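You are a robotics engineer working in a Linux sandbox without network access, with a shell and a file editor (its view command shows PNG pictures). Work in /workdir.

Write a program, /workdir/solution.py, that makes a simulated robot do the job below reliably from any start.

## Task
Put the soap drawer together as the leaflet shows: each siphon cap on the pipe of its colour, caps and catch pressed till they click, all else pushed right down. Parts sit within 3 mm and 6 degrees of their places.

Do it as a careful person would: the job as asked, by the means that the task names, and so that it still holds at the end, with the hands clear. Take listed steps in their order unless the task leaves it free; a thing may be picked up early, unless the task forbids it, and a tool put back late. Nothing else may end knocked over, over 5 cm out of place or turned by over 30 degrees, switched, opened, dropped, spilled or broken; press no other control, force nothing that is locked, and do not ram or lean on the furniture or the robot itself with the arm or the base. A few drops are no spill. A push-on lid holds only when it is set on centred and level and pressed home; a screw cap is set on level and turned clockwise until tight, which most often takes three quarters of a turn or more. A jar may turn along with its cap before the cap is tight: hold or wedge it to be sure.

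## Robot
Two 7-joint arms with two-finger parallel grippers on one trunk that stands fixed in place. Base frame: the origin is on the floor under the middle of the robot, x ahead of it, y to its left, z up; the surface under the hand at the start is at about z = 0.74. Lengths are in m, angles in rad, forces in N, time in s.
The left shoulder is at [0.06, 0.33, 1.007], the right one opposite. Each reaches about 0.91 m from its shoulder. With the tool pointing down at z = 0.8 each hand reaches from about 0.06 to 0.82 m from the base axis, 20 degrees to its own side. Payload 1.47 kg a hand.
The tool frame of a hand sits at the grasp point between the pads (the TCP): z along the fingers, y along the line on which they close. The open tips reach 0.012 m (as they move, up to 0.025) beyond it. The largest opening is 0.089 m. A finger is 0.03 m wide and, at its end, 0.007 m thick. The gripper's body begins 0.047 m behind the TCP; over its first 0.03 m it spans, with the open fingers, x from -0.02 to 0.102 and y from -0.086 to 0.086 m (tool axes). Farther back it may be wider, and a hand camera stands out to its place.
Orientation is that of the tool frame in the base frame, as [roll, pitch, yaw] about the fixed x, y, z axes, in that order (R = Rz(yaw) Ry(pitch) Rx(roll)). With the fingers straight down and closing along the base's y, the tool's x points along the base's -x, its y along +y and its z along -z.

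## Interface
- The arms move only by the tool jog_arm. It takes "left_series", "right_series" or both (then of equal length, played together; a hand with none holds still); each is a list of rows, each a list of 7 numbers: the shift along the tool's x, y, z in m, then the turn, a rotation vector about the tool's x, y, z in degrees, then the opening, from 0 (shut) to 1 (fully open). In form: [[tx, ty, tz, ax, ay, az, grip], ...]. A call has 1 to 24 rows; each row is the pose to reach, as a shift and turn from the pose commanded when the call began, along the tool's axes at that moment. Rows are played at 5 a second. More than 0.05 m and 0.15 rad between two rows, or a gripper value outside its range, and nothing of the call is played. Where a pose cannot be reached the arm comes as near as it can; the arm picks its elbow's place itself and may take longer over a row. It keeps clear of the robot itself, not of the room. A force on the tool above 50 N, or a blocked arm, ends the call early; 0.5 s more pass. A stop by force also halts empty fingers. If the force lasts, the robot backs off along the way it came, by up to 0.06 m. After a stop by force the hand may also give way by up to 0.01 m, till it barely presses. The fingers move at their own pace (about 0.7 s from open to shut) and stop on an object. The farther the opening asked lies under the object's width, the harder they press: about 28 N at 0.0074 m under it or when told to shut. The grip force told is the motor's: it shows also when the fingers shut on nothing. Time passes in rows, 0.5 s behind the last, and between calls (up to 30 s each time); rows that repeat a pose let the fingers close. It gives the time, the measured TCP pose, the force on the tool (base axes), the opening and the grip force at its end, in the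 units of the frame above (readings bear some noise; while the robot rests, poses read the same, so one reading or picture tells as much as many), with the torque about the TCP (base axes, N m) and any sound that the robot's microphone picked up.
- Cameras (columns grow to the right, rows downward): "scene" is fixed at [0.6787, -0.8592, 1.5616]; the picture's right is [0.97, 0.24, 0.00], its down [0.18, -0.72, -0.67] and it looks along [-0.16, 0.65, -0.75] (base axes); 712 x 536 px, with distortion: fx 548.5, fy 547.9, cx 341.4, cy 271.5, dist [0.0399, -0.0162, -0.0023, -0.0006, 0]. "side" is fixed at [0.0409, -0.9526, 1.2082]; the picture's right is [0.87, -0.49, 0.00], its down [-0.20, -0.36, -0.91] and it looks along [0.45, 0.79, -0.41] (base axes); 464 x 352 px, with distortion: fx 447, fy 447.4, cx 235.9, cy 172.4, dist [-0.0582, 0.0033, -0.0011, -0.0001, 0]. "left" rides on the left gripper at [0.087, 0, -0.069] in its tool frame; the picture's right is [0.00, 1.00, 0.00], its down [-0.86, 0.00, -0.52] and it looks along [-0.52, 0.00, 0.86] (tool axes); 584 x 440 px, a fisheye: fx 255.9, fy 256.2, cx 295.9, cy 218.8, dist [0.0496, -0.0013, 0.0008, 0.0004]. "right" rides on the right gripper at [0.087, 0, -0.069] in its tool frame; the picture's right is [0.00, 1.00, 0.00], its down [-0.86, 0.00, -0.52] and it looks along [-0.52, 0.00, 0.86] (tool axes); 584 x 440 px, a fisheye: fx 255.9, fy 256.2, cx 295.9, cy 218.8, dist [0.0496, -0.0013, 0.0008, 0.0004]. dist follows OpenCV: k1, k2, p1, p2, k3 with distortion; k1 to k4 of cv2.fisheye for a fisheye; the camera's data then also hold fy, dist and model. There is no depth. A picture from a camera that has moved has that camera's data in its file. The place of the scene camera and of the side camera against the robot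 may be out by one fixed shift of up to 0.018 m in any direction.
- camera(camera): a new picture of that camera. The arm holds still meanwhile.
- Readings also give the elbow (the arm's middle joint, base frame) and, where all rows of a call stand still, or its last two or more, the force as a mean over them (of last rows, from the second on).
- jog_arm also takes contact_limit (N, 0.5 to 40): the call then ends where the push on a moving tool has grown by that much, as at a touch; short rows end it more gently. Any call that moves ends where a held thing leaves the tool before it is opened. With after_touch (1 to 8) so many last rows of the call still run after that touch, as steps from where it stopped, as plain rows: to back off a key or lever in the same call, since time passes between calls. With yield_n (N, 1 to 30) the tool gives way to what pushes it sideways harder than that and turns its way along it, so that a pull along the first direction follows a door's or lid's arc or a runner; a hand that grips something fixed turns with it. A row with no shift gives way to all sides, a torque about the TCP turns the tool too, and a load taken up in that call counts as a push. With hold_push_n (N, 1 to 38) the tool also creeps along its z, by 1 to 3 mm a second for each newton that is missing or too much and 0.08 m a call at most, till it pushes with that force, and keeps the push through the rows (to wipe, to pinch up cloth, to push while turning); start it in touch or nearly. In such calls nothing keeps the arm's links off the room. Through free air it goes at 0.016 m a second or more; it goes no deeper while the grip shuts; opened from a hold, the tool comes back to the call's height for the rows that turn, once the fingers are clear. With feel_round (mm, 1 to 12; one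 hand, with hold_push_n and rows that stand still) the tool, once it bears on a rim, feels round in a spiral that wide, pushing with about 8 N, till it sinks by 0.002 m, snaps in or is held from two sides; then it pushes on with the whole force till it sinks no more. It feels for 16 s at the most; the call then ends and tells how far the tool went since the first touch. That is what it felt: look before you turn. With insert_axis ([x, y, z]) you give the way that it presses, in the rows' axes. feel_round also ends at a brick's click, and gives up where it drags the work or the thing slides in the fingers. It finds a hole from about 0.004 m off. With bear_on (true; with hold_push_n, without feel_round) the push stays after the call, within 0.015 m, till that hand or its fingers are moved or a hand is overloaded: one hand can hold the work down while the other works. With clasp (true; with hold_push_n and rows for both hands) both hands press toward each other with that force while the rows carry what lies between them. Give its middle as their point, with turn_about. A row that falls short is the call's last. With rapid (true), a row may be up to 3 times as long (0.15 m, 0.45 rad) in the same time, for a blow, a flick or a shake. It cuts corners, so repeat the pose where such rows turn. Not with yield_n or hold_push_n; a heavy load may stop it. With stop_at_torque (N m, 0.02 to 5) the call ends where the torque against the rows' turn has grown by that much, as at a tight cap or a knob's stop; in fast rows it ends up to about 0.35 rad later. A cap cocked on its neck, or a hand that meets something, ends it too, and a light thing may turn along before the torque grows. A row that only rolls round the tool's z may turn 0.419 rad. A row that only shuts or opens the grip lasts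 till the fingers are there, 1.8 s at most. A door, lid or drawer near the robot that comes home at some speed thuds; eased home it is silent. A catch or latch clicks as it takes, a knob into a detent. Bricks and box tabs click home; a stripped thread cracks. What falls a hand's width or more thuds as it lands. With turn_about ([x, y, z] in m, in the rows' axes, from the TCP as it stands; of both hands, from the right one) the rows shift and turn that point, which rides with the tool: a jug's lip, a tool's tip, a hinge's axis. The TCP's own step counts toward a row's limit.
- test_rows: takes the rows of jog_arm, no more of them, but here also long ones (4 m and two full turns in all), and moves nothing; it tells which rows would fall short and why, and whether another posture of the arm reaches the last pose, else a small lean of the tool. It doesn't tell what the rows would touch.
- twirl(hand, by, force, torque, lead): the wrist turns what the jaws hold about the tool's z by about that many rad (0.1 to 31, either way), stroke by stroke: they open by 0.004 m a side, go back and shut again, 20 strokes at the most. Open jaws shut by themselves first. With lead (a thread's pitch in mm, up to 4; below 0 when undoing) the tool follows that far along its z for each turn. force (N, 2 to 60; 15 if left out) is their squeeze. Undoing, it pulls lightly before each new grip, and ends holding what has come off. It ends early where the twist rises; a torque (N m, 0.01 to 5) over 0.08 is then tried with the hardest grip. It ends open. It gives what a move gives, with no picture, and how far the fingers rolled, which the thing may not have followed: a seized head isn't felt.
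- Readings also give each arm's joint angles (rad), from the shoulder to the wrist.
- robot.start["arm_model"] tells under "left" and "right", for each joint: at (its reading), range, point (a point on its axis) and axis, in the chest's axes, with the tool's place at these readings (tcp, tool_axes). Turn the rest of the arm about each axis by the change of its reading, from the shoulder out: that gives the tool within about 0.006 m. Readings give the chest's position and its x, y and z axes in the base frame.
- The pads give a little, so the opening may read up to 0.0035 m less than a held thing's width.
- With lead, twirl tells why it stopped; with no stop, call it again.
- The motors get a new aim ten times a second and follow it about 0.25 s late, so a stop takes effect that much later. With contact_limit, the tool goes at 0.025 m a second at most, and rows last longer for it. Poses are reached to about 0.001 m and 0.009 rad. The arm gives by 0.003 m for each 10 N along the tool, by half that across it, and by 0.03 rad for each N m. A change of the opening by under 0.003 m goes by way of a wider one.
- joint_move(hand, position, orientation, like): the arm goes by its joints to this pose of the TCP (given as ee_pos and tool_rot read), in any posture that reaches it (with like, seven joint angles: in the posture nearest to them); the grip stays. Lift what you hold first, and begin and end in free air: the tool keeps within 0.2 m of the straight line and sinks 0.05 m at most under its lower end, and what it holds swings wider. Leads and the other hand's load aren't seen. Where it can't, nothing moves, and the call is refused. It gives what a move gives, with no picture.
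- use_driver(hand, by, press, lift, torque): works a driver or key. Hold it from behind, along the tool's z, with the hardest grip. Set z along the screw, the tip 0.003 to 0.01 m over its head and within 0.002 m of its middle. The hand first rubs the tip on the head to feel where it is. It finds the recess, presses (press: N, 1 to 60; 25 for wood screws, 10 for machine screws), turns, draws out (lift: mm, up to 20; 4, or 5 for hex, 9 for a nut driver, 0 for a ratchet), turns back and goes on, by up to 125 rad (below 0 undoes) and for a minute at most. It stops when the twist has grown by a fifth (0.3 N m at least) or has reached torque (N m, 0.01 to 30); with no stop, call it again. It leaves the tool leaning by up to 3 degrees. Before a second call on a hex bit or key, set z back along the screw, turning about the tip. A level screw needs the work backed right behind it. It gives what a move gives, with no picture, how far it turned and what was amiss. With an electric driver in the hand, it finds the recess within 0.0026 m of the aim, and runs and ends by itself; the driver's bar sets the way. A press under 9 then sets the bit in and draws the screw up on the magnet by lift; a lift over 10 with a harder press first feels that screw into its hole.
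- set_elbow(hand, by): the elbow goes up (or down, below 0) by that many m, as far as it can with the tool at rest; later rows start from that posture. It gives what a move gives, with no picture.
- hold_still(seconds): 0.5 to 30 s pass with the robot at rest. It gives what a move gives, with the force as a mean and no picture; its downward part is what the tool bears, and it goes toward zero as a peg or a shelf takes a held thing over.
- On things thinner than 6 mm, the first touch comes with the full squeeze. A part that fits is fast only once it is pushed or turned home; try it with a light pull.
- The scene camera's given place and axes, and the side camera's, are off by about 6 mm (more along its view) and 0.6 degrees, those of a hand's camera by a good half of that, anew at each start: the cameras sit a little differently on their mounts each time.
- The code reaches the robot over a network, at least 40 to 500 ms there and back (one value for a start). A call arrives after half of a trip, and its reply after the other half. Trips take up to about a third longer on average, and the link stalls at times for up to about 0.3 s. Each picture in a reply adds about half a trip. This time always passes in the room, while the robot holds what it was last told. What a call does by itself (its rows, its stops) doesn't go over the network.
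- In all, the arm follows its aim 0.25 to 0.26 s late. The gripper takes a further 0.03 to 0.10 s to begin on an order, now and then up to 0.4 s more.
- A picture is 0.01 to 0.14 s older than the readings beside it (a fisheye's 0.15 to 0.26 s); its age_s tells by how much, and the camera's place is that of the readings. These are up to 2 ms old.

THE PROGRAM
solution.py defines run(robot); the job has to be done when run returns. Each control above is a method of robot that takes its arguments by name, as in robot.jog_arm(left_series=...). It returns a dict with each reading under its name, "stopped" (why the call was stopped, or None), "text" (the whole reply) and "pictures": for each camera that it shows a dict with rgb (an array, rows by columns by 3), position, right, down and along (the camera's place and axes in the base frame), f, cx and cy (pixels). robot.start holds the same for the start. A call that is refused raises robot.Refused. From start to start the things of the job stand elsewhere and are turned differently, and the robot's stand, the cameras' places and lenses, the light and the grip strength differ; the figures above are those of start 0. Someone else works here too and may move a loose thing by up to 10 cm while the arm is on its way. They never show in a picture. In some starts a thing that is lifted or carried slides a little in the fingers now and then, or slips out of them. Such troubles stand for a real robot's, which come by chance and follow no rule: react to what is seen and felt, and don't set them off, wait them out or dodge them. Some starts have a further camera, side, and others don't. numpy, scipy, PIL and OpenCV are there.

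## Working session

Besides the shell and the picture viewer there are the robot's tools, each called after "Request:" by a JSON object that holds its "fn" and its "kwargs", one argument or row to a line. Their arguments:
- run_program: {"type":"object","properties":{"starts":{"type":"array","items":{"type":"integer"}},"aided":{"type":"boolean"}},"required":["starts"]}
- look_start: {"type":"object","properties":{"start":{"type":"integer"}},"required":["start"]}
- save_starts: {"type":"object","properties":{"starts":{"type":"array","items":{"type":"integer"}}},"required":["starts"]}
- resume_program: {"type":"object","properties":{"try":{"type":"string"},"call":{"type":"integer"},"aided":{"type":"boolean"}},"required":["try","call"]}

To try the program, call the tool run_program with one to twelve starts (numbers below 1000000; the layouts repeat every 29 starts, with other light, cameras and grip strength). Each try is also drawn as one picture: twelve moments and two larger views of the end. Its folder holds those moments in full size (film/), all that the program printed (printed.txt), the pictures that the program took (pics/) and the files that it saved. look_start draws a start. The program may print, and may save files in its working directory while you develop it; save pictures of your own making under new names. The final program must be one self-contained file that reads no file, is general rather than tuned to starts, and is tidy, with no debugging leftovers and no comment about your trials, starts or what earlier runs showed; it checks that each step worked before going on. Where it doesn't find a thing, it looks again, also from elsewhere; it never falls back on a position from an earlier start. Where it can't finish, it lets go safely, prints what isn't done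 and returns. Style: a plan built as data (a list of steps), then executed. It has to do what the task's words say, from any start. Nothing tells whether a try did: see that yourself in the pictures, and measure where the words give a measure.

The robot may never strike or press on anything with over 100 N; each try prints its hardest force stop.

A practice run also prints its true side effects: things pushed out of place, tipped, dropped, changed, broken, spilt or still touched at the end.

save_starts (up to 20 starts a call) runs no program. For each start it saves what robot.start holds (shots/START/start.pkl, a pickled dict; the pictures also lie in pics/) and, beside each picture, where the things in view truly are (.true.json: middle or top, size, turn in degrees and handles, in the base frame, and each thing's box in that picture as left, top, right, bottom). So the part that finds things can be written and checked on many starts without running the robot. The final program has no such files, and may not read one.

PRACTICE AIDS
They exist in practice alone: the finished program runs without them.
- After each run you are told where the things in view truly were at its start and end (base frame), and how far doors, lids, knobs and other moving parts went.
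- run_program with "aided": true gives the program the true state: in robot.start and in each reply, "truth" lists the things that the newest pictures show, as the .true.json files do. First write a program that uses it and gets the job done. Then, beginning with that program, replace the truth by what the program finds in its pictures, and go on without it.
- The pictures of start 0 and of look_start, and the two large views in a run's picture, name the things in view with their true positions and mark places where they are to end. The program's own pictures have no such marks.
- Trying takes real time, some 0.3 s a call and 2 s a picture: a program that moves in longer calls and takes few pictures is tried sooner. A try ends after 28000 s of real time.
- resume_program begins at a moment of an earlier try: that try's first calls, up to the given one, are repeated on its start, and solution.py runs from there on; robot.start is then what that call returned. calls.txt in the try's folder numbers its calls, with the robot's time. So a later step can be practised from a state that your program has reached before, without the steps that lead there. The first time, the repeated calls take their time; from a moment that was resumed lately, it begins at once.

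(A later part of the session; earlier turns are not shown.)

```bash
cd /workdir && cat src/30_fit* src/40_find*
```

```text
# ---------------------------------------------------------------- fitting forms to pictures

def ramp(value, low, high):
    return np.clip((value - low) / (high - low), 0, 1)


def likeness(colour, rgb):
    """How much each pixel (float, 0 to 1) looks like the named colour, from 0 to 1."""
    hsv = cv2.cvtColor(rgb.reshape(-1, 1, 3), cv2.COLOR_RGB2HSV).reshape(rgb.shape)
    hue, saturation, value = hsv[..., 0], hsv[..., 1], hsv[..., 2]

    def near(middle, width):
        return ramp(width - np.abs((hue - middle + 180) % 360 - 180), -4, 4)

    if colour in HUES:
        middle, width, least = HUES[colour]
        return near(middle, width) * ramp(saturation, least - 0.08, least + 0.08) * ramp(value, 0.03, 0.07)
    bluish = ramp((rgb[..., 2] - rgb[..., 0]) / (value + 0.03), -0.02, 0.08)
    if colour == "table":
        return bluish * near(200, 35) * (1 - ramp(saturation, 0.5, 0.62))
    if colour == "black":
        return (1 - bluish) * (1 - ramp(value, 0.25, 0.75)) * (1 - ramp(saturation * value, 0.1, 0.16))
    return (1 - bluish) * ramp(value, 0.16, 0.3) * (1 - ramp(saturation, 0.42, 0.56))


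def plane_grid(area, height, pitch):
    """Points a pitch apart on a level plane, x by y."""
    x, y = np.meshgrid(*(np.arange(low, high, pitch) for low, high in area), indexing="ij")
    return np.dstack([x, y, np.full_like(x, height)]).astype(np.float32)


def camera_frame(picture):
    axes = np.c_[picture["right"], picture["down"], picture["along"]]
    return pose(picture["position"], Rotation.from_matrix(axes).as_matrix())


class Lens:
    """How a hand camera really sits, as a twist from its given place, how well that is known, and its cast."""

    def __init__(self):
        self.twist, self.cast = np.zeros(6), np.ones(3)
        self.weight = np.diag(1 / np.array([0.0025, 0.0025, 0.005, 0.005, 0.005, 0.005]) ** 2)


class View:
    """One fisheye picture with the place of its camera and whatever of the robot blocks it."""

    def __init__(self, picture, lens, blockers):
        self.rgb = cv2.GaussianBlur(picture["rgb"].astype(np.float32) / 255, (0, 0), 0.6)
        self.given = camera_frame(picture)
        self.focal = float(picture["f"]), float(picture["fy"])
        self.centre = float(picture["cx"]), float(picture["cy"])
        self.bend = [float(k) for k in picture["dist"][3::-1]] + [1.0]
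        self.lens, self.blockers = lens, blockers
        self.balance()
        self.tint = functools.lru_cache(None)(lambda colour: likeness(colour, self.rgb).astype(np.float32))

    def balance(self):
        """Takes out the picture's colour cast, going by the table top."""
        pixels, shown = self.cover(plane_grid(WORK_AREA, TABLE, 0.008))
        colours = self.sample(pixels)[shown]
        blueness = (colours[:, 2] - colours[:, 0]) / (colours.max(1) + 0.05)
        table = (blueness > 0.03) & (blueness < 0.5) & (colours[:, 1] > 0.15) & (colours[:, 1] < 0.7)
        if table.sum() > 300:
            colour = np.median(colours[table], 0)
            self.lens.cast = np.clip(np.log(colour[1] * TABLE_TINT) / np.log(colour), 0.88, 1.12)
        self.rgb = self.rgb ** self.lens.cast.astype(np.float32)

    @property
    def frame(self):
        return self.given @ twist(self.lens.twist)

    def bent(self, angle):
        return functools.reduce(lambda total, k: total * angle * angle + k, self.bend) * angle

    def image_of(self, local):
        x, y, z = np.moveaxis(local, -1, 0)
        side = np.sqrt(x * x + y * y) + 1e-12
        scale = self.bent(np.arctan2(side, z)) / side
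        return np.stack([x * scale * self.focal[0] + self.centre[0], y * scale * self.focal[1] + self.centre[1]], -1)

    def rays(self, pixels):
        flat, angles = (pixels - self.centre) / self.focal, np.linspace(0, 1.5, 150)
        angle = np.interp(np.linalg.norm(flat, axis=1), self.bent(angles), angles)
        return np.c_[unit(flat) * np.sin(angle)[:, None], np.cos(angle)] @ self.frame[:3, :3].T

    def pixels(self, points):
        return self.image_of(carry(inverse(self.frame), points))

    def shows(self, pixels):
        """Which pixels lie in the picture and in the lens's circle."""
        rows, columns = self.rgb.shape[:2]
        right, down = pixels[..., 0] - columns / 2, pixels[..., 1] - rows / 2
        return (np.abs(down) < rows / 2 - 5) & (right * right + down * down < (columns / 2) ** 2)

    def cover(self, grid, *blockers):
        """The pixels that show a fine grid, and which of its points are in the picture and not hidden."""
        coarse = grid[2::4, 2::4]
        hidden = Boxes.joined([self.blockers, *blockers]).hide(self.frame[:3, 3], coarse.reshape(-1, 3))
        hidden = cv2.resize(hidden.reshape(coarse.shape[:2]).astype(np.float32), grid.shape[1::-1])
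        pixels = self.image_of(cv2.transform(grid, inverse(self.frame)[:3]))
        return pixels, self.shows(pixels) & (hidden < 0.4)

    def sample(self, pixels, image=None):
        pixels = pixels.astype(np.float32)
        return cv2.remap(self.rgb if image is None else image, pixels[..., 0], pixels[..., 1],
                         cv2.INTER_LINEAR, borderMode=cv2.BORDER_REPLICATE)


@dataclass
class Edges:
    """Edge points of a form and where a picture shows them."""
    view: View
    points: np.ndarray
    normals: np.ndarray
    found: np.ndarray
    trust: np.ndarray
    length: np.ndarray
    outline: np.ndarray
    index: np.ndarray


def find_edges(view, shape, frame, blockers, reach):
    """Looks up to `reach` pixels across each edge in sight for the step in colour that belongs to it."""
    eye = view.frame[:3, 3]
    index, outline = shape.edges_from(carry(inverse(frame), eye))
    points = carry(frame, shape.points[index])
    here = view.pixels(points)
    keep = view.shows(here) & ~Boxes.joined([view.blockers, blockers]).hide(eye, points)
    index, outline, points, here = index[keep], outline[keep], points[keep], here[keep]
    if len(index) < 3:
        return None
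    along = view.pixels(points + 1e-4 * shape.tangents[index] @ frame[:3, :3].T) - here
    length = np.linalg.norm(along, axis=1) * 1e4 * np.linalg.norm(points - eye, axis=1) / view.focal[0]
    along = unit(along)
    normals = along[:, ::-1] * [1, -1]
    outward = view.pixels(points + 1e-4 * shape.outward[index] @ frame[:3, :3].T) - here
    normals *= np.where((normals * outward).sum(1) < 0, -1, 1)[:, None]
    steps = np.arange(-np.ceil(2 * reach) - 5, np.ceil(2 * reach) + 6) / 2
    line = here[:, None] + steps[:, None] * normals[:, None]
    strips = [view.sample(line + side * along[:, None]) for side in (-1.0, 0.0, 1.0)]
    profile = sum(strips) / 3
    change = np.linalg.norm(profile[:, 2:] - profile[:, :-2], axis=2)[:, 2:-2]
    own = np.zeros(profile.shape[:2])
    for colour in set(shape.colours[index]):
        rows = shape.colours[index] == colour
        own[rows] = likeness(colour, profile[rows])
    inner = maximum_filter1d(own, 4, origin=1)[:, :-6]
    outer = minimum_filter1d(own, 4, origin=-2)[:, 6:]
    level = profile.max(2)
    strength = np.minimum(change / (0.25 + (level[:, :-6] + level[:, 6:]) / 2), 0.5)
    crosswise = np.linalg.norm(strips[0] - strips[2], axis=2)[:, 3:-3] / 2
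    fitting = np.where(outline[:, None], inner * (1 - 0.75 * outer), 0.25 * inner * outer)
    merit = np.sqrt(strength) * fitting * ramp(change - crosswise, 0, 0.02) * ramp(strength, 0.012, 0.04)
    peak = (change[:, 1:-1] >= change[:, :-2]) & (change[:, 1:-1] > change[:, 2:])
    offsets = steps[4:-4]
    best = (merit[:, 1:-1] * peak * np.exp(-(offsets / reach) ** 2)).argmax(1)
    rows = np.arange(len(best))
    light = profile[rows[:, None], best[:, None] + np.arange(9)] ** 2.2
    rise = light[:, -1] - light[:, 0]
    passed = ((light - light[:, :1]) * rise[:, None]).sum(2) / ((rise * rise).sum(1)[:, None] + 1e-9)
    offset = offsets[best] + np.clip(2.25 - passed.clip(0, 1).sum(1) / 2, -1, 1)
    trust = np.minimum(merit[rows, best + 1] * peak[rows, best] / 0.4, 1)
    return Edges(view, shape.points[index], normals, here + offset[:, None] * normals, trust,
                 ramp(length, 0.15, 0.5), outline, index)


def misfit(edges, frame):
    """The edges' errors in pixels, and their slopes by a twist of the thing and of the camera."""
    view = edges.view
    to_camera = inverse(view.frame) @ frame
    local = carry(to_camera, edges.points)
    here = view.image_of(local)
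    slope = np.stack([((view.image_of(local + 1e-5 * axis) - here) * edges.normals).sum(1)
                      for axis in np.eye(3)], 1) / 1e-5
    own = slope @ to_camera[:3, :3]
    return (((here - edges.found) * edges.normals).sum(1),
            np.c_[own, np.cross(edges.points, own)], -np.c_[slope, np.cross(local, slope)])


@dataclass
class Fit:
    """A form being fitted. `weight` ties its frame to `prior`, as a twist in its own axes."""
    shape: Shape
    frame: np.ndarray
    weight: np.ndarray
    blockers: Boxes
    prior: np.ndarray = None
    score: float = 0.0


NEAR, FAR, WIDE = (3, 2, 1.5), (8, 5, 3, 2, 1.5), (14, 10, 7, 5, 3, 2, 1.5)


def leeway(frame, axes, shift, swing):
    """The weight for a frame that may shift along and swing about the given axes by so much."""
    own = frame[:3, :3].T @ axes
    weight = np.zeros((6, 6))
    weight[:3, :3] = own @ np.diag(1 / np.square(shift)) @ own.T
    weight[3:, 3:] = own @ np.diag(1 / np.square(swing)) @ own.T
    return weight


def doubt_of_side(fit, views):
    """How much it counts against a fit that the pictures do not show the form's mark on its side."""
    mark, middle, votes = fit.shape.mark, fit.shape.middle, 0.0
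    if mark is None:
        return 0.0
    marked, dark = np.array(mark.dark + mark.plain) / 1000, np.arange(len(mark.dark + mark.plain)) < len(mark.dark)
    opposite = marked - 2 * np.outer((marked - middle) @ mark.facing, mark.facing)
    for view in views:
        eye = view.frame[:3, 3]
        front = unit(carry(inverse(fit.frame), eye) - middle) @ mark.facing
        points = carry(fit.frame, marked if front > 0 else opposite)
        pixels = view.pixels(points)
        shown = view.shows(pixels) & ~Boxes.joined([view.blockers, fit.blockers]).hide(eye, points)
        if abs(front) > 0.3 and shown[dark].any() and shown[~dark].any():
            light = view.sample(pixels[None])[0].mean(1)
            plain = ramp(np.median(light[shown & dark]) / (light[shown & ~dark].mean() + 0.01), 0.7, 0.9)
            votes += np.sign(front) * (2 * plain - 1)
    return mark.weight * np.clip(votes, 0, 1)


def doubt_of_cover(fit, views):
    """How much it counts against a fit that the pictures show bare table where it has a white thing."""
    filling, bare = fit.shape.filling, [np.zeros(1)]
    points = carry(fit.frame, filling[np.random.default_rng(0).integers(len(filling), size=120)])
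    for view in views if fit.shape.colour == "white" else ():
        pixels = view.pixels(points)
        shown = view.shows(pixels) & ~Boxes.joined([view.blockers, fit.blockers]).hide(view.frame[:3, 3], points)
        bare.append(view.sample(pixels[None], view.tint("table"))[0][shown])
    return 0.5 * ramp(np.concatenate(bare).mean(), 0.06, 0.25)


def adjust(fits, views, reaches, calibrate=False):
    """Moves the forms, and if asked the cameras, till the forms' edges lie on those in the pictures."""
    lenses = list(dict.fromkeys(view.lens for view in views)) if calibrate else []
    former = [lens.twist.copy() for lens in lenses]
    spans = [np.arange(6 * k, 6 * k + 6) for k in range(len(fits) + len(lenses))]
    for fit in fits:
        fit.prior = fit.frame.copy() if fit.prior is None else fit.prior
    for reach in reaches:
        sets = [(k, edges) for k, fit in enumerate(fits) for view in views
                if (edges := find_edges(view, fit.shape, fit.frame, fit.blockers, reach))]
        for width in (reach / 2, reach / 3, reach / 4):
            weight, pull = np.zeros((6 * len(spans),) * 2), np.zeros(6 * len(spans))
            priors = [(fit.weight, twist_of(inverse(fit.prior) @ fit.frame)) for fit in fits]
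            priors += [(lens.weight, lens.twist - old) for lens, old in zip(lenses, former)]
            for span, (tie, off) in zip(spans, priors):
                weight[np.ix_(span, span)] += tie
                pull[span] += tie @ off
            for k, edges in sets:
                error, slopes, camera = misfit(edges, fits[k].frame)
                span = spans[k]
                if calibrate:
                    slopes = np.c_[slopes, camera]
                    span = np.r_[span, spans[len(fits) + lenses.index(edges.view.lens)]]
                share = edges.trust * edges.length / (1 + (error / width) ** 2) ** 2
                weight[np.ix_(span, span)] += slopes.T @ (slopes * share[:, None])
                pull[span] += slopes.T @ (error * share)
            step = -np.linalg.solve(weight, pull)
            for fit, span in zip(fits, spans):
                fit.frame = fit.frame @ twist(step[span])
            for lens, span in zip(lenses, spans[len(fits):]):
                lens.twist = lens.twist + step[span]
    spread = np.linalg.inv(weight)
    for lens, span in zip(lenses, spans[len(fits):]):
        lens.weight = np.linalg.inv(spread[np.ix_(span, span)])
    for k, fit in enumerate(fits):
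        hits, count = 0.0, 8.0
        for edges in (edges for j, edges in sets if j == k):
            worth = np.where(edges.outline, 1.0, 0.3) * edges.length
            hits += worth @ (ramp(edges.trust, 0.07, 0.3) * np.exp(-(misfit(edges, fit.frame)[0] / 0.9) ** 2))
            count += worth.sum()
        fit.score = hits / count * (1 - doubt_of_side(fit, views)) * (1 - doubt_of_cover(fit, views))
    return sets


def best_fit(start, frames, views, reaches=(NEAR, FAR, WIDE)):
    """The best fit from any of the frames; the first frame and the nearest reach are given the benefit."""
    def worth(k, rank):
        fit = start(frames[k])
        adjust([fit], views, reaches[rank])
        return fit.score - 0.03 * bool(k) - 0.01 * rank, fit

    return max(itertools.starmap(worth, np.ndindex(len(frames), len(reaches))), key=lambda pair: pair[0])[1]

# ---------------------------------------------------------------- finding things

BEARINGS = np.arange(16, dtype=np.float32) * np.pi / 8
COMPASS = np.c_[np.cos(BEARINGS), np.sin(BEARINGS)]


def edge_maps(views, colour, grid, blockers):
    """For each outward bearing, how clearly the views show an edge of that colour at the grid's points."""
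    total = np.zeros((len(BEARINGS), *grid.shape[:2]), np.float32)
    seen, sum_up = np.full(grid.shape[:2], 0.4, np.float32), np.ones((1, 3))
    for view in views:
        pixels, shown = view.cover(grid, blockers)
        seen += shown
        rgb, own = view.sample(pixels), view.sample(pixels, view.tint(colour))
        by_x, by_y = cv2.Sobel(rgb, -1, 0, 1), cv2.Sobel(rgb, -1, 1, 0)
        xx, yy, xy = (cv2.transform(product, sum_up) for product in (by_x * by_x, by_y * by_y, by_x * by_y))
< truncated lines 305-308 >
...ing)])
        ahead, behind = (map_coordinates(own, at + side * across, order=1) for side in (1, -1))
        facing = np.cos(bearing - BEARINGS[:, None])
        merit = np.where(facing > 0, behind * (1 - 0.5 * ahead), ahead * (1 - 0.5 * behind))
        total[:, at[0], at[1]] += strength[at] * merit * np.exp(8 * (facing * facing - 1))
    return np.stack([cv2.GaussianBlur(layer, (0, 0), 0.7) for layer in total / seen])


def level_outline(shape, frame, count=90):
    """Points on the level edges that outline a form from above, and their outward bearings."""
    middle = carry(frame, shape.middle)
    eyes = [middle + 0.3 * Z + 0.2 * turn(k * np.pi / 3 * Z) @ X for k in range(6)]
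    index = np.concatenate([seen[outline] for seen, outline in
                            (shape.edges_from(carry(inverse(frame), eye)) for eye in eyes)])
    index = np.sort(index[np.abs(shape.tangents[index] @ frame[2, :3]) < 0.3])
    index = index[np.linspace(0, len(index) - 1, min(count, len(index))).astype(int)]
    across = np.cross(shape.tangents[index] @ frame[:3, :3].T, Z)
    across *= np.sign((across * (shape.outward[index] @ frame[:3, :3].T)).sum(1))[:, None]
    return carry(frame, shape.points[index]), np.arctan2(across[:, 1], across[:, 0])


def resting(shape, rotation):
    """The frame, so turned, in which a form just touches the table, with its middle over the origin."""
    return pose(np.r_[-(rotation @ shape.middle)[:2], TABLE - (shape.corners @ rotation[2]).min()], rotation)


def rests_of(kind, slender=2.2):
    """A thing upright, and the other ways in which it may rest: no higher than `slender` times its least width."""
    frames, ups = [], []
    for rotation in (turn(np.pi / 2 * axis) for axis in (0 * Y, Y, -Y, X, -X, 2 * Y)):
        size = np.ptp(kind.shape.corners @ rotation.T, axis=0)
        if not frames or size[2] < slender * size[:2].min() and all(rotation[2] @ up < 0.9 for up in ups):
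            ups += [same[2, :3] for same in kind.alike(pose(rotation=rotation))]
            frames.append(resting(kind.shape, rotation))
    return frames


def leanings_of(kind):
    """The ways in which a long, flat thing may lie propped on others."""
    along = kind.shape.lengthwise
    return [resting(kind.shape, turn(pitch * np.cross(along, Z)) @ turn(roll * along))
            for pitch in (0, 0.08, 0.16, 0.25) for roll in np.arange(8) * np.pi / 8]


def sweep(kind, rests, views, spots, blockers, count):
    """The likeliest frames of a thing that rests in one of these ways with its middle near one of the spots."""
    shape, pitch, maps, found = kind.shape, 0.003, {}, []
    rim = int(np.linalg.norm(shape.corners - shape.middle, axis=1).max() / pitch) + 2
    low, high = spots.min(0)[:2], spots.max(0)[:2]
    grid = plane_grid(np.c_[low - rim * pitch, high + (rim + 1) * pitch], TABLE, pitch)
    rows, columns = np.array(grid.shape[:2]) - 2 * rim
    allowed = np.zeros((rows, columns), np.uint8)
    allowed[tuple(((spots[:, :2] - low) / pitch).astype(int).T)] = 1
    allowed = cv2.dilate(allowed, None)
    for rest in rests:
        points, bearings = level_outline(shape, rest)
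        heights = np.rint((points[:, 2] - TABLE) / 0.006).astype(int)
        for height in set(heights) - set(maps):
            maps[height] = edge_maps(views, shape.colour, grid + np.float32(0.006 * height * Z), blockers)
        radius = np.linalg.norm(points[:, :2], axis=1).max()
        headings = np.arange(0, 2 * np.pi / (kind.fold if rest[2, 2] > 0.9 else 1), min(0.3, 2 * pitch / radius))
        merits = np.zeros((len(headings), rows, columns), np.float32)
        sides = np.rint(bearings * 2 / np.pi + 0.01).astype(int) % 4
        for merit, heading in zip(merits, headings):
            cells = rim + np.rint((points @ turn(heading * Z).T)[:, :2] / pitch).astype(int)
            layers = np.rint((bearings + heading) * 8 / np.pi).astype(int) % 16
            sums = np.zeros((4, rows, columns), np.float32)
            for side, height, layer, (row, column) in zip(sides, heights, layers, cells):
                sums[side] += maps[height][layer, row:row + rows, column:column + columns]
            merit += allowed * np.sqrt(sums).sum(0) ** 2 / len(points)
        near, peaks = max(4, int(0.25 * radius / pitch)), []
        for _ in range(4 * count):
            k, row, column = np.unravel_index(merits.argmax(), merits.shape)
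            frame = standing(*grid[row + rim, column + rim, :2], 0, headings[k]) @ rest
            if merits[k, row, column] > 0.03 and shape.boxes.at(frame).clearance(blockers, 0.0) > -0.009:
                peaks.append((merits[k, row, column], frame))
            alike = np.abs(wrapped(headings - headings[k])) < 0.5
            merits[alike, max(0, row - near):row + near + 1, max(0, column - near):column + near + 1] = 0
        found += peaks[:count]
    return [frame for merit, frame in found if merit > 0.4 * max(merit for merit, _ in found)]


def clouds(colour, views, spots, blockers):
    """The largest clouds of points over the spots at which the views agree on a colour."""
    grid = plane_grid(np.c_[spots.min(0) - 0.03, spots.max(0) + 0.03][:2], TABLE, 0.004)
    layers = np.array([grid + np.float32(height * Z) for height in np.arange(0.002, 0.08, 0.005)])
    hits, seen = np.zeros((2, *layers.shape[:3]), np.float32)
    for view, k in itertools.product(views, range(len(layers))):
        pixels, shown = view.cover(layers[k], blockers)
        hits[k] += shown * view.sample(pixels, view.tint(colour))
        seen[k] += shown
    labels, _ = label(hits > np.maximum(1.3, 0.6 * seen), np.ones((3, 3, 3)))
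    sizes = np.bincount(labels.ravel())[1:]
    return [layers[labels == k + 1] for k in np.argsort(-sizes)[:2] if sizes[k] > max(10, 0.1 * sizes.max())]


def touching_planes(shape, view, cloud):
    """Planes through the camera (outward normal, offset) all round the patch of colour that shows a cloud."""
    eye, size = view.frame[:3, 3], np.linalg.norm(np.ptp(shape.corners, axis=0))
    patches, _ = label(view.tint(shape.colour) > 0.5)
    own = map_coordinates(patches, view.pixels(cloud).T[::-1], order=0)
    rays = view.rays(np.argwhere(np.isin(patches, own[own > 0]))[:, ::-1])
    sight = cloud.mean(0) - eye
    spots = rays * np.linalg.norm(sight)
    rays = rays[(np.linalg.norm(spots - sight, axis=1) < 0.65 * size) & ~view.blockers.grown(0.002).hide(eye, eye + spots)]
    if len(rays) < 20:
        return np.zeros((0, 4))
    axes = turn(swing_between(Z, unit(sight)))
    local = rays @ axes
    normals = unit(np.c_[COMPASS, -(local[:, :2] / local[:, 2:] @ COMPASS.T).max(0)]) @ axes.T
    return np.c_[normals, normals @ eye]


def tumbles(kind, views, cloud, count=8):
    """The likeliest frames, turned any way, in which a thing fills the patches of colour that show a cloud."""
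    shape, chance = kind.shape, np.random.default_rng(0)
    planes = np.concatenate([touching_planes(shape, view, cloud) for view in views])
    if len(planes) <= len(BEARINGS):
        return []
    normals, offsets = np.r_[planes[:, :3], [-Z]], np.r_[planes[:, 3], -TABLE]
    corners = (shape.corners - shape.middle).astype(np.float32)

    def rated(rotations):
        wanted = offsets - ((normals @ rotations).astype(np.float32) @ corners.T).max(2)
        weight = np.ones_like(wanted)
        for _ in range(5):
            weighted = normals.T * weight[:, None]
            middles = np.linalg.solve(weighted @ normals, weighted @ wanted[..., None])[..., 0]
            beyond = (middles @ normals.T - wanted) / 0.002
            beyond[:, -1] = 3 * beyond[:, -1].clip(0)
            share = np.where(beyond[:, :-1] > 0, 0.4, 1.0)
            weight = np.c_[share / (1 + beyond[:, :-1] ** 2), 9 * (beyond[:, -1] > 0)]
        return (share * np.log1p(beyond[:, :-1] ** 2)).sum(1) + beyond[:, -1] ** 2, middles

    rotations, frames = Rotation.from_quat(chance.normal(size=(3000, 4))).as_matrix(), []
    costs, _ = rated(rotations)
    for _ in range(count):
        first = best = rotations[costs.argmin()]
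        for spread in (0.15, 0.1, 0.06, 0.03):
            near = best @ Rotation.from_rotvec(np.r_[[0 * Z], spread * chance.normal(size=(40, 3))]).as_matrix()
            near_costs, middles = rated(near)
            best, middle = near[near_costs.argmin()], middles[near_costs.argmin()]
        frames.append(pose(middle - best @ shape.middle, best))
        for same in kind.alike(pose(rotation=first)) + kind.alike(pose(rotation=best)):
            costs[(rotations * same[:3, :3]).sum((1, 2)) > 1 + 2 * np.cos(0.6)] = np.inf
    return frames


def best_views(views, point, count):
    """The nearest views that show the point."""
    def rank(view):
        shown = view.shows(view.pixels(point)) and not view.blockers.hide(view.frame[:3, 3], point[None])[0]
        return np.linalg.norm(view.frame[:3, 3] - point) + (not shown)
    return sorted(views, key=rank)[:count]


def set_firmly(shape, frame, blockers):
    """The frame set square on the table, if the thing nearly stands so or has nothing else to lean on; or None."""
    *down, offset = shape.footings[(shape.footings[:, :3] @ frame[2, :3]).argmin()]
    swing = swing_between(frame[:3, :3] @ down, -Z)
    rotation = turn(swing) @ frame[:3, :3]
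    firm = pose(carry(frame, shape.middle) - rotation @ shape.middle, rotation)
    drop = firm[2, 3] - TABLE - offset
    alone = shape.boxes.at(frame).clearance(blockers, 0.004) >= 0.004
    tolerance = (0.2, 0.006) if alone else (0.1, 0.002) if frame[2, 2] > 0.9 else (0, 0)
    return shifted(firm, -drop * Z) if np.linalg.norm(swing) < tolerance[0] and abs(drop) < tolerance[1] else None


def settled(kind, frame, blockers):
    """A fit that starts from the frame; a thing that does not rest firmly on the table is free to lean."""
    firm = set_firmly(kind.shape, frame, blockers)
    frame, rise, lean = (frame, 0.003, 0.06) if firm is None else (firm, 0.0002, 0.001)
    return Fit(kind.shape, frame, leeway(frame, np.eye(3), (0.02, 0.02, rise), (lean, lean, 0.5)), blockers)


def right_way_round(kind, fit, views):
    """The fit or, where the pictures favour that, one of its half turns; all are judged at the very same place."""
    about = pose(kind.shape.middle * Z)
    turns = [np.eye(4)] + [about @ pose(rotation=turn(np.pi * axis)) @ inverse(about) for axis in kind.half_turns]
    rivals = [Fit(kind.shape, fit.frame @ half, 1e12 * np.eye(6), fit.blockers) for half in turns]
    for rival in rivals:
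        adjust([rival], views, NEAR[-1:])
    best = max(rivals, key=lambda rival: rival.score + 0.015 * (rival is rivals[0]))
    return fit if best is rivals[0] else best


def doubt_of_rest(shape, frame, blockers):
    """How much it counts against a frame that the thing would be sunk in others, topple or be not upright."""
    corners, free = carry(frame, shape.corners), shape.boxes.at(frame).clearance(blockers)
    feet = (corners - carry(frame, shape.filling.mean(0)))[corners[:, 2] < TABLE + 0.005, :2]
    topples = free > 0.004 and (not len(feet) or (feet @ COMPASS.T).max(0).min() < -0.003)
    sunk = max(-free, TABLE + 0.003 - corners[:, 2].min())
    return max(0.5 * ramp(sunk, 0.005, 0.009), 0.3 * topples, 0.08 * (frame[2, 2] < 0.9))


def identify(kind, rests, views, floors, blockers, tumbled):
    """The best fit of a thing that rests on one of the floors, each a set of level spots, or has tumbled; or None."""
    shape = kind.shape

    def fitted(frame):
        near, fit = best_views(views, carry(frame, shape.middle), 4), settled(kind, frame, blockers)
        adjust([fit], near, (6, 4, 2.5, 1.5))
        fit = right_way_round(kind, fit, near)
        astray = np.linalg.norm((np.concatenate(floors) - carry(fit.frame, shape.middle))[:, :2], axis=1).min()
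        fit.score *= 1 - max(doubt_of_rest(shape, fit.frame, blockers), 0.5 * ramp(astray, 0.004, 0.008))
        return fit

    fits = [fitted(frame) for spots in floors if len(spots) and rests for frame in sweep(
        kind, [shifted(rest, Z * (spots[0, 2] - TABLE)) for rest in rests], views, spots, blockers, 3)]
    for cloud in clouds(shape.colour, views, np.concatenate(floors), blockers) if tumbled else ():
        fits += map(fitted, tumbles(kind, best_views(views, cloud.mean(0), 4), cloud))
    if fits and shape.lengthwise.any():
        best = max(fits, key=lambda fit: fit.score).frame
        fits += [fitted(best @ pose(0.015 * k * shape.lengthwise)) for k in range(-4, 5)]
    return max(fits, key=lambda fit: fit.score, default=None)


def opened(mask, size):
    return cv2.morphologyEx(mask, cv2.MORPH_OPEN, np.ones((size, size), np.uint8))


class Ground:
    """The table top on a grid of 5 mm: how far it extends, and what stands along its back."""

    def __init__(self, views):
        self.grid = plane_grid(WORK_AREA, TABLE, 0.005)
        covers = [view.cover(self.grid) for view in views]
        votes = sum(shown * (view.sample(pixels, view.tint("table")) - 0.3)
                    for view, (pixels, shown) in zip(views, covers))
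        bare = (votes > 0.2).astype(np.uint8)
        _, labels, stats, _ = cv2.connectedComponentsWithStats(opened(bare, 5))
        largest = (labels == 1 + stats[1:, cv2.CC_STAT_AREA].argmax()).astype(np.uint8)
        corners = cv2.boxPoints(cv2.minAreaRect(cv2.findNonZero(largest)))
        top = cv2.fillConvexPoly(np.zeros_like(largest), np.rint(corners).astype(np.int32), 1)
        _, labels = cv2.connectedComponents(opened(top * (1 - bare) * (self.grid[..., 0] > 0.72), 8))
        behind = np.cumsum(np.isin(labels, labels[top.any(1)][-10:]) & (labels > 0), 0) > 0
        self.inland = cv2.distanceTransform(top * ~behind, cv2.DIST_L2, 5) * 0.005
        (_, back), (first, _) = WORK_AREA
        strips = [(first + 0.005 * k, 0.005 * behind[:, k:k + 6].sum(0).max()) for k in range(0, len(behind[0]), 6)]
        self.back_row = Boxes.spanning([[(back - max(depth, 0.06), back + 0.2), (y - 0.005, y + 0.03),
                                         (TABLE - 0.01, TABLE + 0.27)] for y, depth in strips])

    def margin(self, points):
        """How far the points lie from the table's edges and from its back row."""
        cells = np.rint((points[..., :2] - self.grid[0, 0, :2]) / 0.005).astype(int)
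        return self.inland[tuple(np.moveaxis(cells.clip(0, np.array(self.inland.shape) - 1), -1, 0))]

    def floors(self, at, point, within):
        """Spots near a point where a thing may lie: on the table, on the rack and in the shell."""
        spots = self.grid[self.inland > 0.012]
        spots = spots[np.linalg.norm((spots - point)[:, :2], axis=1) < within]
        floors = []
        for kind, half, level in ((RACK, (0.085, 0.125), 0.008), (SHELL, (0.075, 0.102), 0.004)):
            if kind in at:
                over = (np.abs(carry(inverse(at[kind]), spots)[:, :2]) < half).all(1)
                floors.append(spots[over] + level * Z)
                spots = spots[~over]
        return [spots] + floors
```

```bash
cd /workdir && cat src/50_arm* src/60_cell*
```

```text
# ---------------------------------------------------------------- the arms

SHUT, IDLE_OPENING, FULL_OPENING = 0.0012, 0.012, 0.089
DOWN = np.diag([-1.0, 1.0, -1.0])


def tip_reach(opening):
    """How far the finger tips stand beyond the TCP; they swing forward as they shut."""
    return np.sqrt(0.055 ** 2 - (opening / 2 - 0.009) ** 2) - 0.03


@functools.lru_cache(None)
def hand_boxes(opening):
    """The gripper, its camera and the wrist in the tool's frame."""
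    tip, side = tip_reach(opening) * 1000, opening * 500
    spans = [[span(18), span(40), (-47, tip - 42)], [(-26, 36), span(53), (-150, -45)],
             [(-62, -26), span(35), (-118, -72)], [(36, 116), span(24), (-102, -54)],
             [span(44), span(44), (-290, -150)]]
    for s in (-1, 1):
        spans += [[span(15), (s * side, s * (side + 7)), (tip - 42, tip)],
                  [span(10), (s * side, s * (side + 13.5)), (tip - 45, tip - 7)],
                  [span(17), (s * (side + 2), s * (side + 26)), (tip - 55, tip - 36)],
                  [span(17), (s * (side + 2), s * (side + 50)), (-85, tip - 55)]]
    return Boxes.spanning(np.array(spans) / 1000)


class Chain:
    """An arm's kinematics, for many postures at once."""

    def __init__(self, start, side):
        model = start["arm_model"][side]
        chest = pose(start["chest position"], np.transpose(start["chest axes"]))
        self.zero, self.range = np.array(model["at"]), np.array(model["range"])
        self.points, self.axes = carry(chest, model["point"]), unit(np.array(model["axis"]) @ chest[:3, :3].T)
        self.tool = chest @ pose(model["tcp"], Rotation.from_matrix(np.transpose(model["tool_axes"])).as_matrix())
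        self.shoulder = self.points[0]
        self.limits = self.range + [0.15, -0.15]
        self.limits[3, 0] = 0.72

    def forward(self, joints):
        """The tool frames, and each joint's point and axis."""
        frames, points, axes = np.tile(np.eye(4), (len(joints), 1, 1)), [], []
        for point, axis, angle in zip(self.points, self.axes, (joints - self.zero).T):
            points.append(frames[:, :3, :3] @ point + frames[:, :3, 3])
            axes.append(frames[:, :3, :3] @ axis)
            step = np.tile(np.eye(4), (len(joints), 1, 1))
            step[:, :3, :3] = Rotation.from_rotvec(angle[:, None] * axis).as_matrix()
            step[:, :3, 3] = point - step[:, :3, :3] @ point
            frames = frames @ step
        return frames @ self.tool, np.stack(points, 1), np.stack(axes, 1)

    def slack(self, frames):
        """How much farther than these tool frames the arm could comfortably stretch."""
        wrist = frames[..., :3, 3] - 0.247 * frames[..., :3, 2] - self.shoulder
        along = (wrist * frames[..., :3, 2]).sum(-1)
        aside = np.sqrt(np.maximum((wrist ** 2).sum(-1) - along ** 2, 0))
        return 0.632 - np.hypot(along, aside - 0.076)

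    def solve(self, frames):
        """Elbow-up postures for the tool frames, and which of them are well within the joints' ranges."""
        frames = np.asarray(frames).reshape(-1, 4, 4)
        if not len(frames):
            return np.zeros((0, 7)), np.zeros(0, bool)
        wrist = frames[:, :3, 3] - 0.247 * frames[:, :3, 2] - self.shoulder
        rest = np.tile([0.0, 0.2, 0.0, 1.4, 0.0, 1.2, 0.0], (len(frames), 1))
        ahead = self.forward(rest[:1])[1][0, 5] - self.shoulder
        bearing = np.arctan2(wrist[:, 1], wrist[:, 0]) - np.arctan2(ahead[1], ahead[0])
        rest[:, 0] = np.sign(self.axes[0, 2]) * wrapped(bearing)
        joints = rest.copy()
        for k in range(22):
            reached, points, axes = self.forward(joints)
            swing = turn_of(frames[:, :3, :3] @ reached[:, :3, :3].transpose(0, 2, 1))
            if k == 0:
                joints[:, 6] = (swing * axes[:, 6]).sum(1)
                continue
            error = np.c_[frames[:, :3, 3] - reached[:, :3, 3], 0.3 * swing]
            slopes = np.concatenate([np.cross(axes, reached[:, None, :3, 3] - points), 0.3 * axes], 2)
            normal = slopes.transpose(0, 2, 1) @ slopes + 1e-4 * np.eye(6)
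            step = (slopes @ np.linalg.solve(normal, error[..., None]))[..., 0]
            joints += step * np.minimum(1, 0.4 / (np.abs(step).max(1, keepdims=True) + 1e-9))
            joints[:, :6] = joints[:, :6].clip(*self.limits[:6].T)
        joints[:, 6] = wrapped(joints[:, 6])
        return joints, (np.linalg.norm(error, axis=1) < 0.002) & (np.abs(joints[:, 6]) < 2.85)

    def links(self, joints):
        """Boxes round the upper arm, the forearm and the wrist."""
        frames, points, _ = self.forward(np.array([joints], float))
        line = [*points[0, [1, 3, 5]], carry(frames[0], -0.2 * Z)]
        middles, axes, halves = [], [], []
        for start, end in zip(line, line[1:]):
            along = unit(end - start)
            aside = unit(np.cross(along, Z + 0.01 * X))
            middles.append((start + end) / 2)
            axes.append(np.c_[along, aside, np.cross(along, aside)])
            halves.append([np.linalg.norm(end - start) / 2 + 0.04, 0.05, 0.05])
        return Boxes(np.array(middles), np.array(axes), np.array(halves))


def glide(start, end, stride=0.045, spin=None):
    """Frames a row apart on a straight line; the tool's z swings the short way while it rolls by `spin`."""
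    swing = swing_between(start[:3, 2], end[:3, 2])
    if spin is None:
        spin = roll_between(start, end)
    way = end[:3, 3] - start[:3, 3]
    count = int(np.ceil(max(np.linalg.norm(way) / stride, np.hypot(np.linalg.norm(swing), spin) / 0.14, 1e-6)))
    return [pose(start[:3, 3] + share * way, turn(share * swing) @ start[:3, :3] @ turn(share * spin * Z))
            for share in np.arange(1, count + 1) / count]


class Hand:
    """One arm with its gripper and camera: its newest readings and its plain moves."""

    def __init__(self, robot, side, order):
        self.robot, self.side, self.order = robot, side, order
        self.chain, self.lens = Chain(robot.start, side), Lens()
        self.outward = Y if side == "left" else -Y
        self.read(robot.start)
        self.asked = self.opening
        self.camera = inverse(self.frame) @ camera_frame(robot.start["pictures"][side])
        self.load, self.clicked = None, False

    def read(self, reply):
        side = self.side
        self.frame = pose(reply[f"{side}_ee_pos"], Rotation.from_euler("xyz", reply[f"{side}_tool_rot"]).as_matrix())
        self.force, self.joints = np.array(reply[f"{side}_force"]), np.array(reply[f"{side}_joint angles"])
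        self.opening = float(np.clip(reply[f"{side}_opening"], 0, FULL_OPENING))

    def boxes(self):
        return hand_boxes(round(self.opening, 3)).at(self.frame)

    def body(self):
        return Boxes.joined([self.boxes(), self.chain.links(self.joints)])

    def held(self):
        return self.frame @ inverse(self.load.grasp.frame)

    def rows(self, base, frames):
        moves = [twist_of(inverse(base) @ frame) for frame in frames]
        for before, move in zip(moves, moves[1:]):
            other_way = move[3:] - 2 * np.pi * unit(move[3:])
            move[3:] = min(move[3:], other_way, key=lambda spin: np.linalg.norm(spin - before[3:]))
        return {f"{self.side}_series": [[*move[:3].tolist(), *np.degrees(move[3:]).tolist(),
                                         min(1.0, self.asked / FULL_OPENING)] for move in moves]}

    def play(self, frames, **options):
        """Leads the tool through the frames; false where the robot stopped it early."""
        base, calls = self.frame, -(-len(frames) // 24)
        for chunk in np.array_split(np.array(frames), calls):
            reply = self.order("jog_arm", **self.rows(base, chunk), **options)
            self.clicked |= any(sound in str(reply.get("heard")) for sound in ("snap", "click"))
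            if reply["stopped"]:
                return False
            base = chunk[-1]
        return True

    def rest(self, rows=1):
        return self.play([self.frame] * rows)

    def follow(self, frames):
        """Plays a path and waits for the arm; true if it has come to the path's end."""
        if not self.play(frames + frames[-1:]):
            return False
        for _ in range(4):
            before = self.frame
            if gap(before, frames[-1])[0] < 0.005 or not self.rest() or gap(before, self.frame)[0] < 0.0005:
                break
        distance, angle = gap(self.frame, frames[-1])
        return distance < 0.012 and angle < 0.06

    def trim(self, target, within=0.0004, lever=0.05):
        """Works off what the arm's play leaves between the tool and a frame close by."""
        for attempt in range(6):
            distance, angle = gap(self.frame, target)
            if max(distance, angle * lever) < within * (1 + 0.25 * attempt):
                break
            self.play(glide(self.frame, between(self.frame, target, 1.0 if distance > 0.0015 else 0.7)))

    def feel(self, target, limit, stride=0.004):
        """Goes straight and slowly to the target; false if it met a push of `limit` on the way."""
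        return self.play(glide(self.frame, target, stride), contact_limit=limit)

    def push(self, force, rows=6, **options):
        """Bears straight down with that force."""
        self.play([self.frame] * rows, hold_push_n=force, insert_axis=(-self.frame[2, :3]).tolist(), **options)

    def set_opening(self, opening):
        self.asked = float(np.clip(opening, 0, FULL_OPENING))
        self.rest(2)

    def reaches_along(self, frames):
        """Whether the robot itself expects to follow these frames from its present posture."""
        picks = np.unique(np.linspace(0, len(frames) - 1, min(len(frames), 24)).round().astype(int))
        reply = self.robot.test_rows(**self.rows(self.frame, [frames[k] for k in picks]))
        return f"{self.side} hand would fall short" not in reply

# ---------------------------------------------------------------- the cell: what is where, and how to get about

SAFE_HEIGHT = TABLE + 0.078


class Trouble(Exception):
    """Something did not go as meant; the step goes on from what is then seen."""


class NoWay(Trouble):
    """A hand cannot get to where it was sent."""


@dataclass(eq=False)
class Grasp:
    """The tool's frame in a thing's own, the width between the pads, and how poor a hold that is."""
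    frame: np.ndarray
    width: float
    cost: float = 0.0


@dataclass
class Load:
    """What a hand holds and how; a doubtful load is set down, to be taken afresh."""
    kind: Kind
    grasp: Grasp
    doubtful: bool = False


class Cell:
    """The two hands and all that is known of the table."""

    def __init__(self, robot):
        self.robot = robot
        self.hands = [Hand(robot, side, self.order) for side in ("left", "right")]
        self.at, self.fitted, self.ground = {}, [], None

    def order(self, control, **arguments):
        """Works one of the robot's controls and takes down the readings; a slip ends what was going on."""
        reply = getattr(self.robot, control)(**arguments)
        for hand in self.hands:
            hand.read(reply)
        for hand in self.hands:
            if hand.load and (hand.opening < SHUT or f"({hand.side} hand): the held thing left" in str(reply["stopped"])):
                raise Trouble(f"the {self.release(hand, fallen=True).name} slipped out of the fingers")
        return reply

    def release(self, hand, fallen=False):
        """Takes down that a hand holds its load no longer: that stays where it is, or has fallen straight down."""
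        kind, frame, hand.load = hand.load.kind, hand.held(), None
        if fallen and not self.holder(kind):
            frame = shifted(frame, Z * (TABLE + 0.004 - carry(frame, kind.shape.corners)[:, 2].min()))
        self.note(kind, frame)
        return kind

    def other(self, hand):
        return self.hands[hand is self.hands[0]]

    def holder(self, kind):
        return next((hand for hand in self.hands if hand.load and hand.load.kind is kind), None)

    def where(self, kind):
        return self.holder(kind).held() if self.holder(kind) else self.at[kind]

    def note(self, kind, frame):
        """Takes down where a thing is; what is in the shell goes along with it."""
        if hand := self.holder(kind):
            hand.load.grasp = Grasp(inverse(frame) @ hand.frame, hand.load.grasp.width)
        for part in self.contents() if kind is SHELL and kind in self.at else ():
            self.at[part] = frame @ inverse(self.at[SHELL]) @ self.at[part]
        self.at[kind] = frame

    def contents(self):
        """The parts that are fitted to the shell or lie in it."""
        inside = [kind for kind, frame in self.at.items() if kind is not SHELL and (
            np.abs(carry(inverse(self.at[SHELL]) @ frame, kind.shape.middle)[:2]) < (0.078, 0.118)).all()]
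        return list(dict.fromkeys(self.fitted + inside))

    def things(self, *without):
        """Boxes round all that is not in a hand."""
        return Boxes.joined([kind.shape.boxes.at(frame) for kind, frame in self.at.items()
                             if kind not in without and not self.holder(kind)]
                            + ([self.ground.back_row] if self.ground else []))

    def screens(self, kind):
        """Boxes round the others, which may hide the thing from a camera or prop it up."""
        return Boxes.joined([other.shape.boxes.at(self.where(other)) for other in self.at if other is not kind])


def room(boxes, obstacles, far=0.03):
    """The least gap between the boxes and the table or the obstacles."""
    above = boxes.lowest() - TABLE
    return above if above < 0 else min(above, boxes.clearance(obstacles, far))


def outfit(hand):
    """The hand and what it holds, in the tool's frame."""
    boxes = [hand_boxes(round(opening, 3)) for opening in {hand.opening, hand.opening if hand.load else hand.asked}]
    return Boxes.joined(boxes + ([hand.load.kind.shape.boxes.at(inverse(hand.load.grasp.frame))] if hand.load else []))


def whole_arm(hand):
    return Boxes.joined([outfit(hand).at(hand.frame), hand.chain.links(hand.joints)])


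def backed(tool, distance):
    return tool @ pose(-distance * Z)


def effort(hand, frame, joints):
    """Roughly the seconds it takes to get to a frame."""
    swing = np.linalg.norm(swing_between(hand.frame[:3, 2], frame[:3, 2]))
    return max(gap(hand.frame, frame)[0] / 0.2, np.hypot(swing, joints[6] - hand.joints[6]) / 0.7)


def raised(hand, frame, height):
    """The frame lifted to at least that height, and drawn in where the arm would not reach it."""
    lifted = shifted(frame, Z * max(0.0, height - frame[2, 3]))
    short = min(0.0, hand.chain.slack(frame)) - hand.chain.slack(lifted)
    return shifted(lifted, unit((hand.chain.shoulder - frame[:3, 3]) * [1, 1, 0]) * 1.2 * max(0.0, short))


def route(hand, target, height, spin):
    """Up to a height, across and down again, with a pause at each corner."""
    up, over = raised(hand, hand.frame, height), raised(hand, target, height)
    rise = glide(hand.frame, up) + [up] if gap(hand.frame, up)[0] > 0.001 else []
    fall = [over] + glide(over, target) if gap(over, target)[0] > 0.001 else []
    return rise + glide(up, over, spin=spin) + fall


def clear_paths(hand, target, obstacles):
    """Paths to the target that keep clear of the obstacles and cross the table at a safe height."""
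    chain, moving = hand.chain, outfit(hand)
    ends = [(frame, room(moving.at(frame), obstacles), moving.at(frame).lowest()) for frame in (hand.frame, target)]

    def clear(frame):
        boxes, wide, low = moving.at(frame), 0.02, SAFE_HEIGHT
        for end, gap_there, lowest in ends:
            wide = min(wide, min(gap_there, 0.8 * gap_there) - 0.002 + 0.15 * gap(frame, end)[0])
            low = min(low, lowest - 0.004 + np.linalg.norm((frame - end)[:2, 3]) + 0.1 * gap(frame, end)[1])
        return boxes.lowest() >= low and room(boxes, obstacles) >= wide

    joints, roll = chain.solve(target)[0][0], roll_between(hand.frame, target)
    wanted = (np.sign(chain.axes[6] @ chain.tool[:3, 2]) * (joints[6] - hand.joints[6])
              + (joints[0] - hand.joints[0]) * chain.axes[0] @ target[:3, 2])
    heights = TABLE + np.arange(0.1, 0.42, 0.03)
    heights = [0.0, *heights[heights > min(hand.frame[2, 3], target[2, 3]) + 0.01]]
    for spin in sorted((roll, roll - np.copysign(2 * np.pi, roll)), key=lambda spin: abs(spin - wanted)):
        paths = (route(hand, target, height, spin) for height in heights)
        yield from itertools.islice((path for path in paths if all(map(clear, path))), 0, 5, 2)


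def travel(cell, hand, target, aside=True):
    """Takes a hand to a frame through free air; with `aside` the other hand makes way if need be."""
    other = cell.other(hand)
    there = Boxes.joined([outfit(hand).at(target), hand.chain.links(hand.chain.solve(target)[0][0])])
    if aside and there.clearance(whole_arm(other), 0.05) < 0.04:
        park(cell, other)
    for attempt in range(3):
        obstacles = Boxes.joined([cell.things(), whole_arm(other).grown(0.005)])
        path = next(filter(hand.reaches_along, clear_paths(hand, target, obstacles)), None)
        if path and hand.follow(path):
            return
        if aside and attempt == 0 and not is_parked(other):
            park(cell, other)
        elif attempt < 2:
            unwind(cell, hand, target)
    raise NoWay(f"the {hand.side} hand found no way")


def unwind(cell, hand, target):
    """Brings an arm into a fresh posture, high above its own side of the table."""
    hand.follow(glide(hand.frame, raised(hand, hand.frame, TABLE + 0.3)))
    frame = pose(hand.chain.shoulder * [0, 1, 0] + [0.45, 0, TABLE + 0.3], target[:3, :3])
    with contextlib.suppress(cell.robot.Refused):
        cell.order("joint_move", hand=hand.side, position=frame[:3, 3].tolist(),
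                   orientation=Rotation.from_matrix(frame[:3, :3]).as_euler("xyz").tolist(),
                   like=hand.chain.solve(frame)[0][0].tolist())


def parking_spot(hand):
    return hand.outward * 0.46 + [0.38, 0, TABLE + 0.25]


def is_parked(hand):
    return np.linalg.norm(hand.frame[:3, 3] - parking_spot(hand)) < 0.03


def park(cell, hand):
    """Takes a hand out to its own side, clear of the work."""
    if not is_parked(hand):
        frames = [pose(parking_spot(hand), turn(heading * Z) @ DOWN) for heading in np.arange(12) * np.pi / 6]
        choices = [(effort(hand, frame, joints) + 0.5 * abs(joints[6]), k) for k, (frame, joints, fine)
                   in enumerate(zip(frames, *hand.chain.solve(frames))) if fine]
        travel(cell, hand, frames[min(choices)[1]], aside=False)
```

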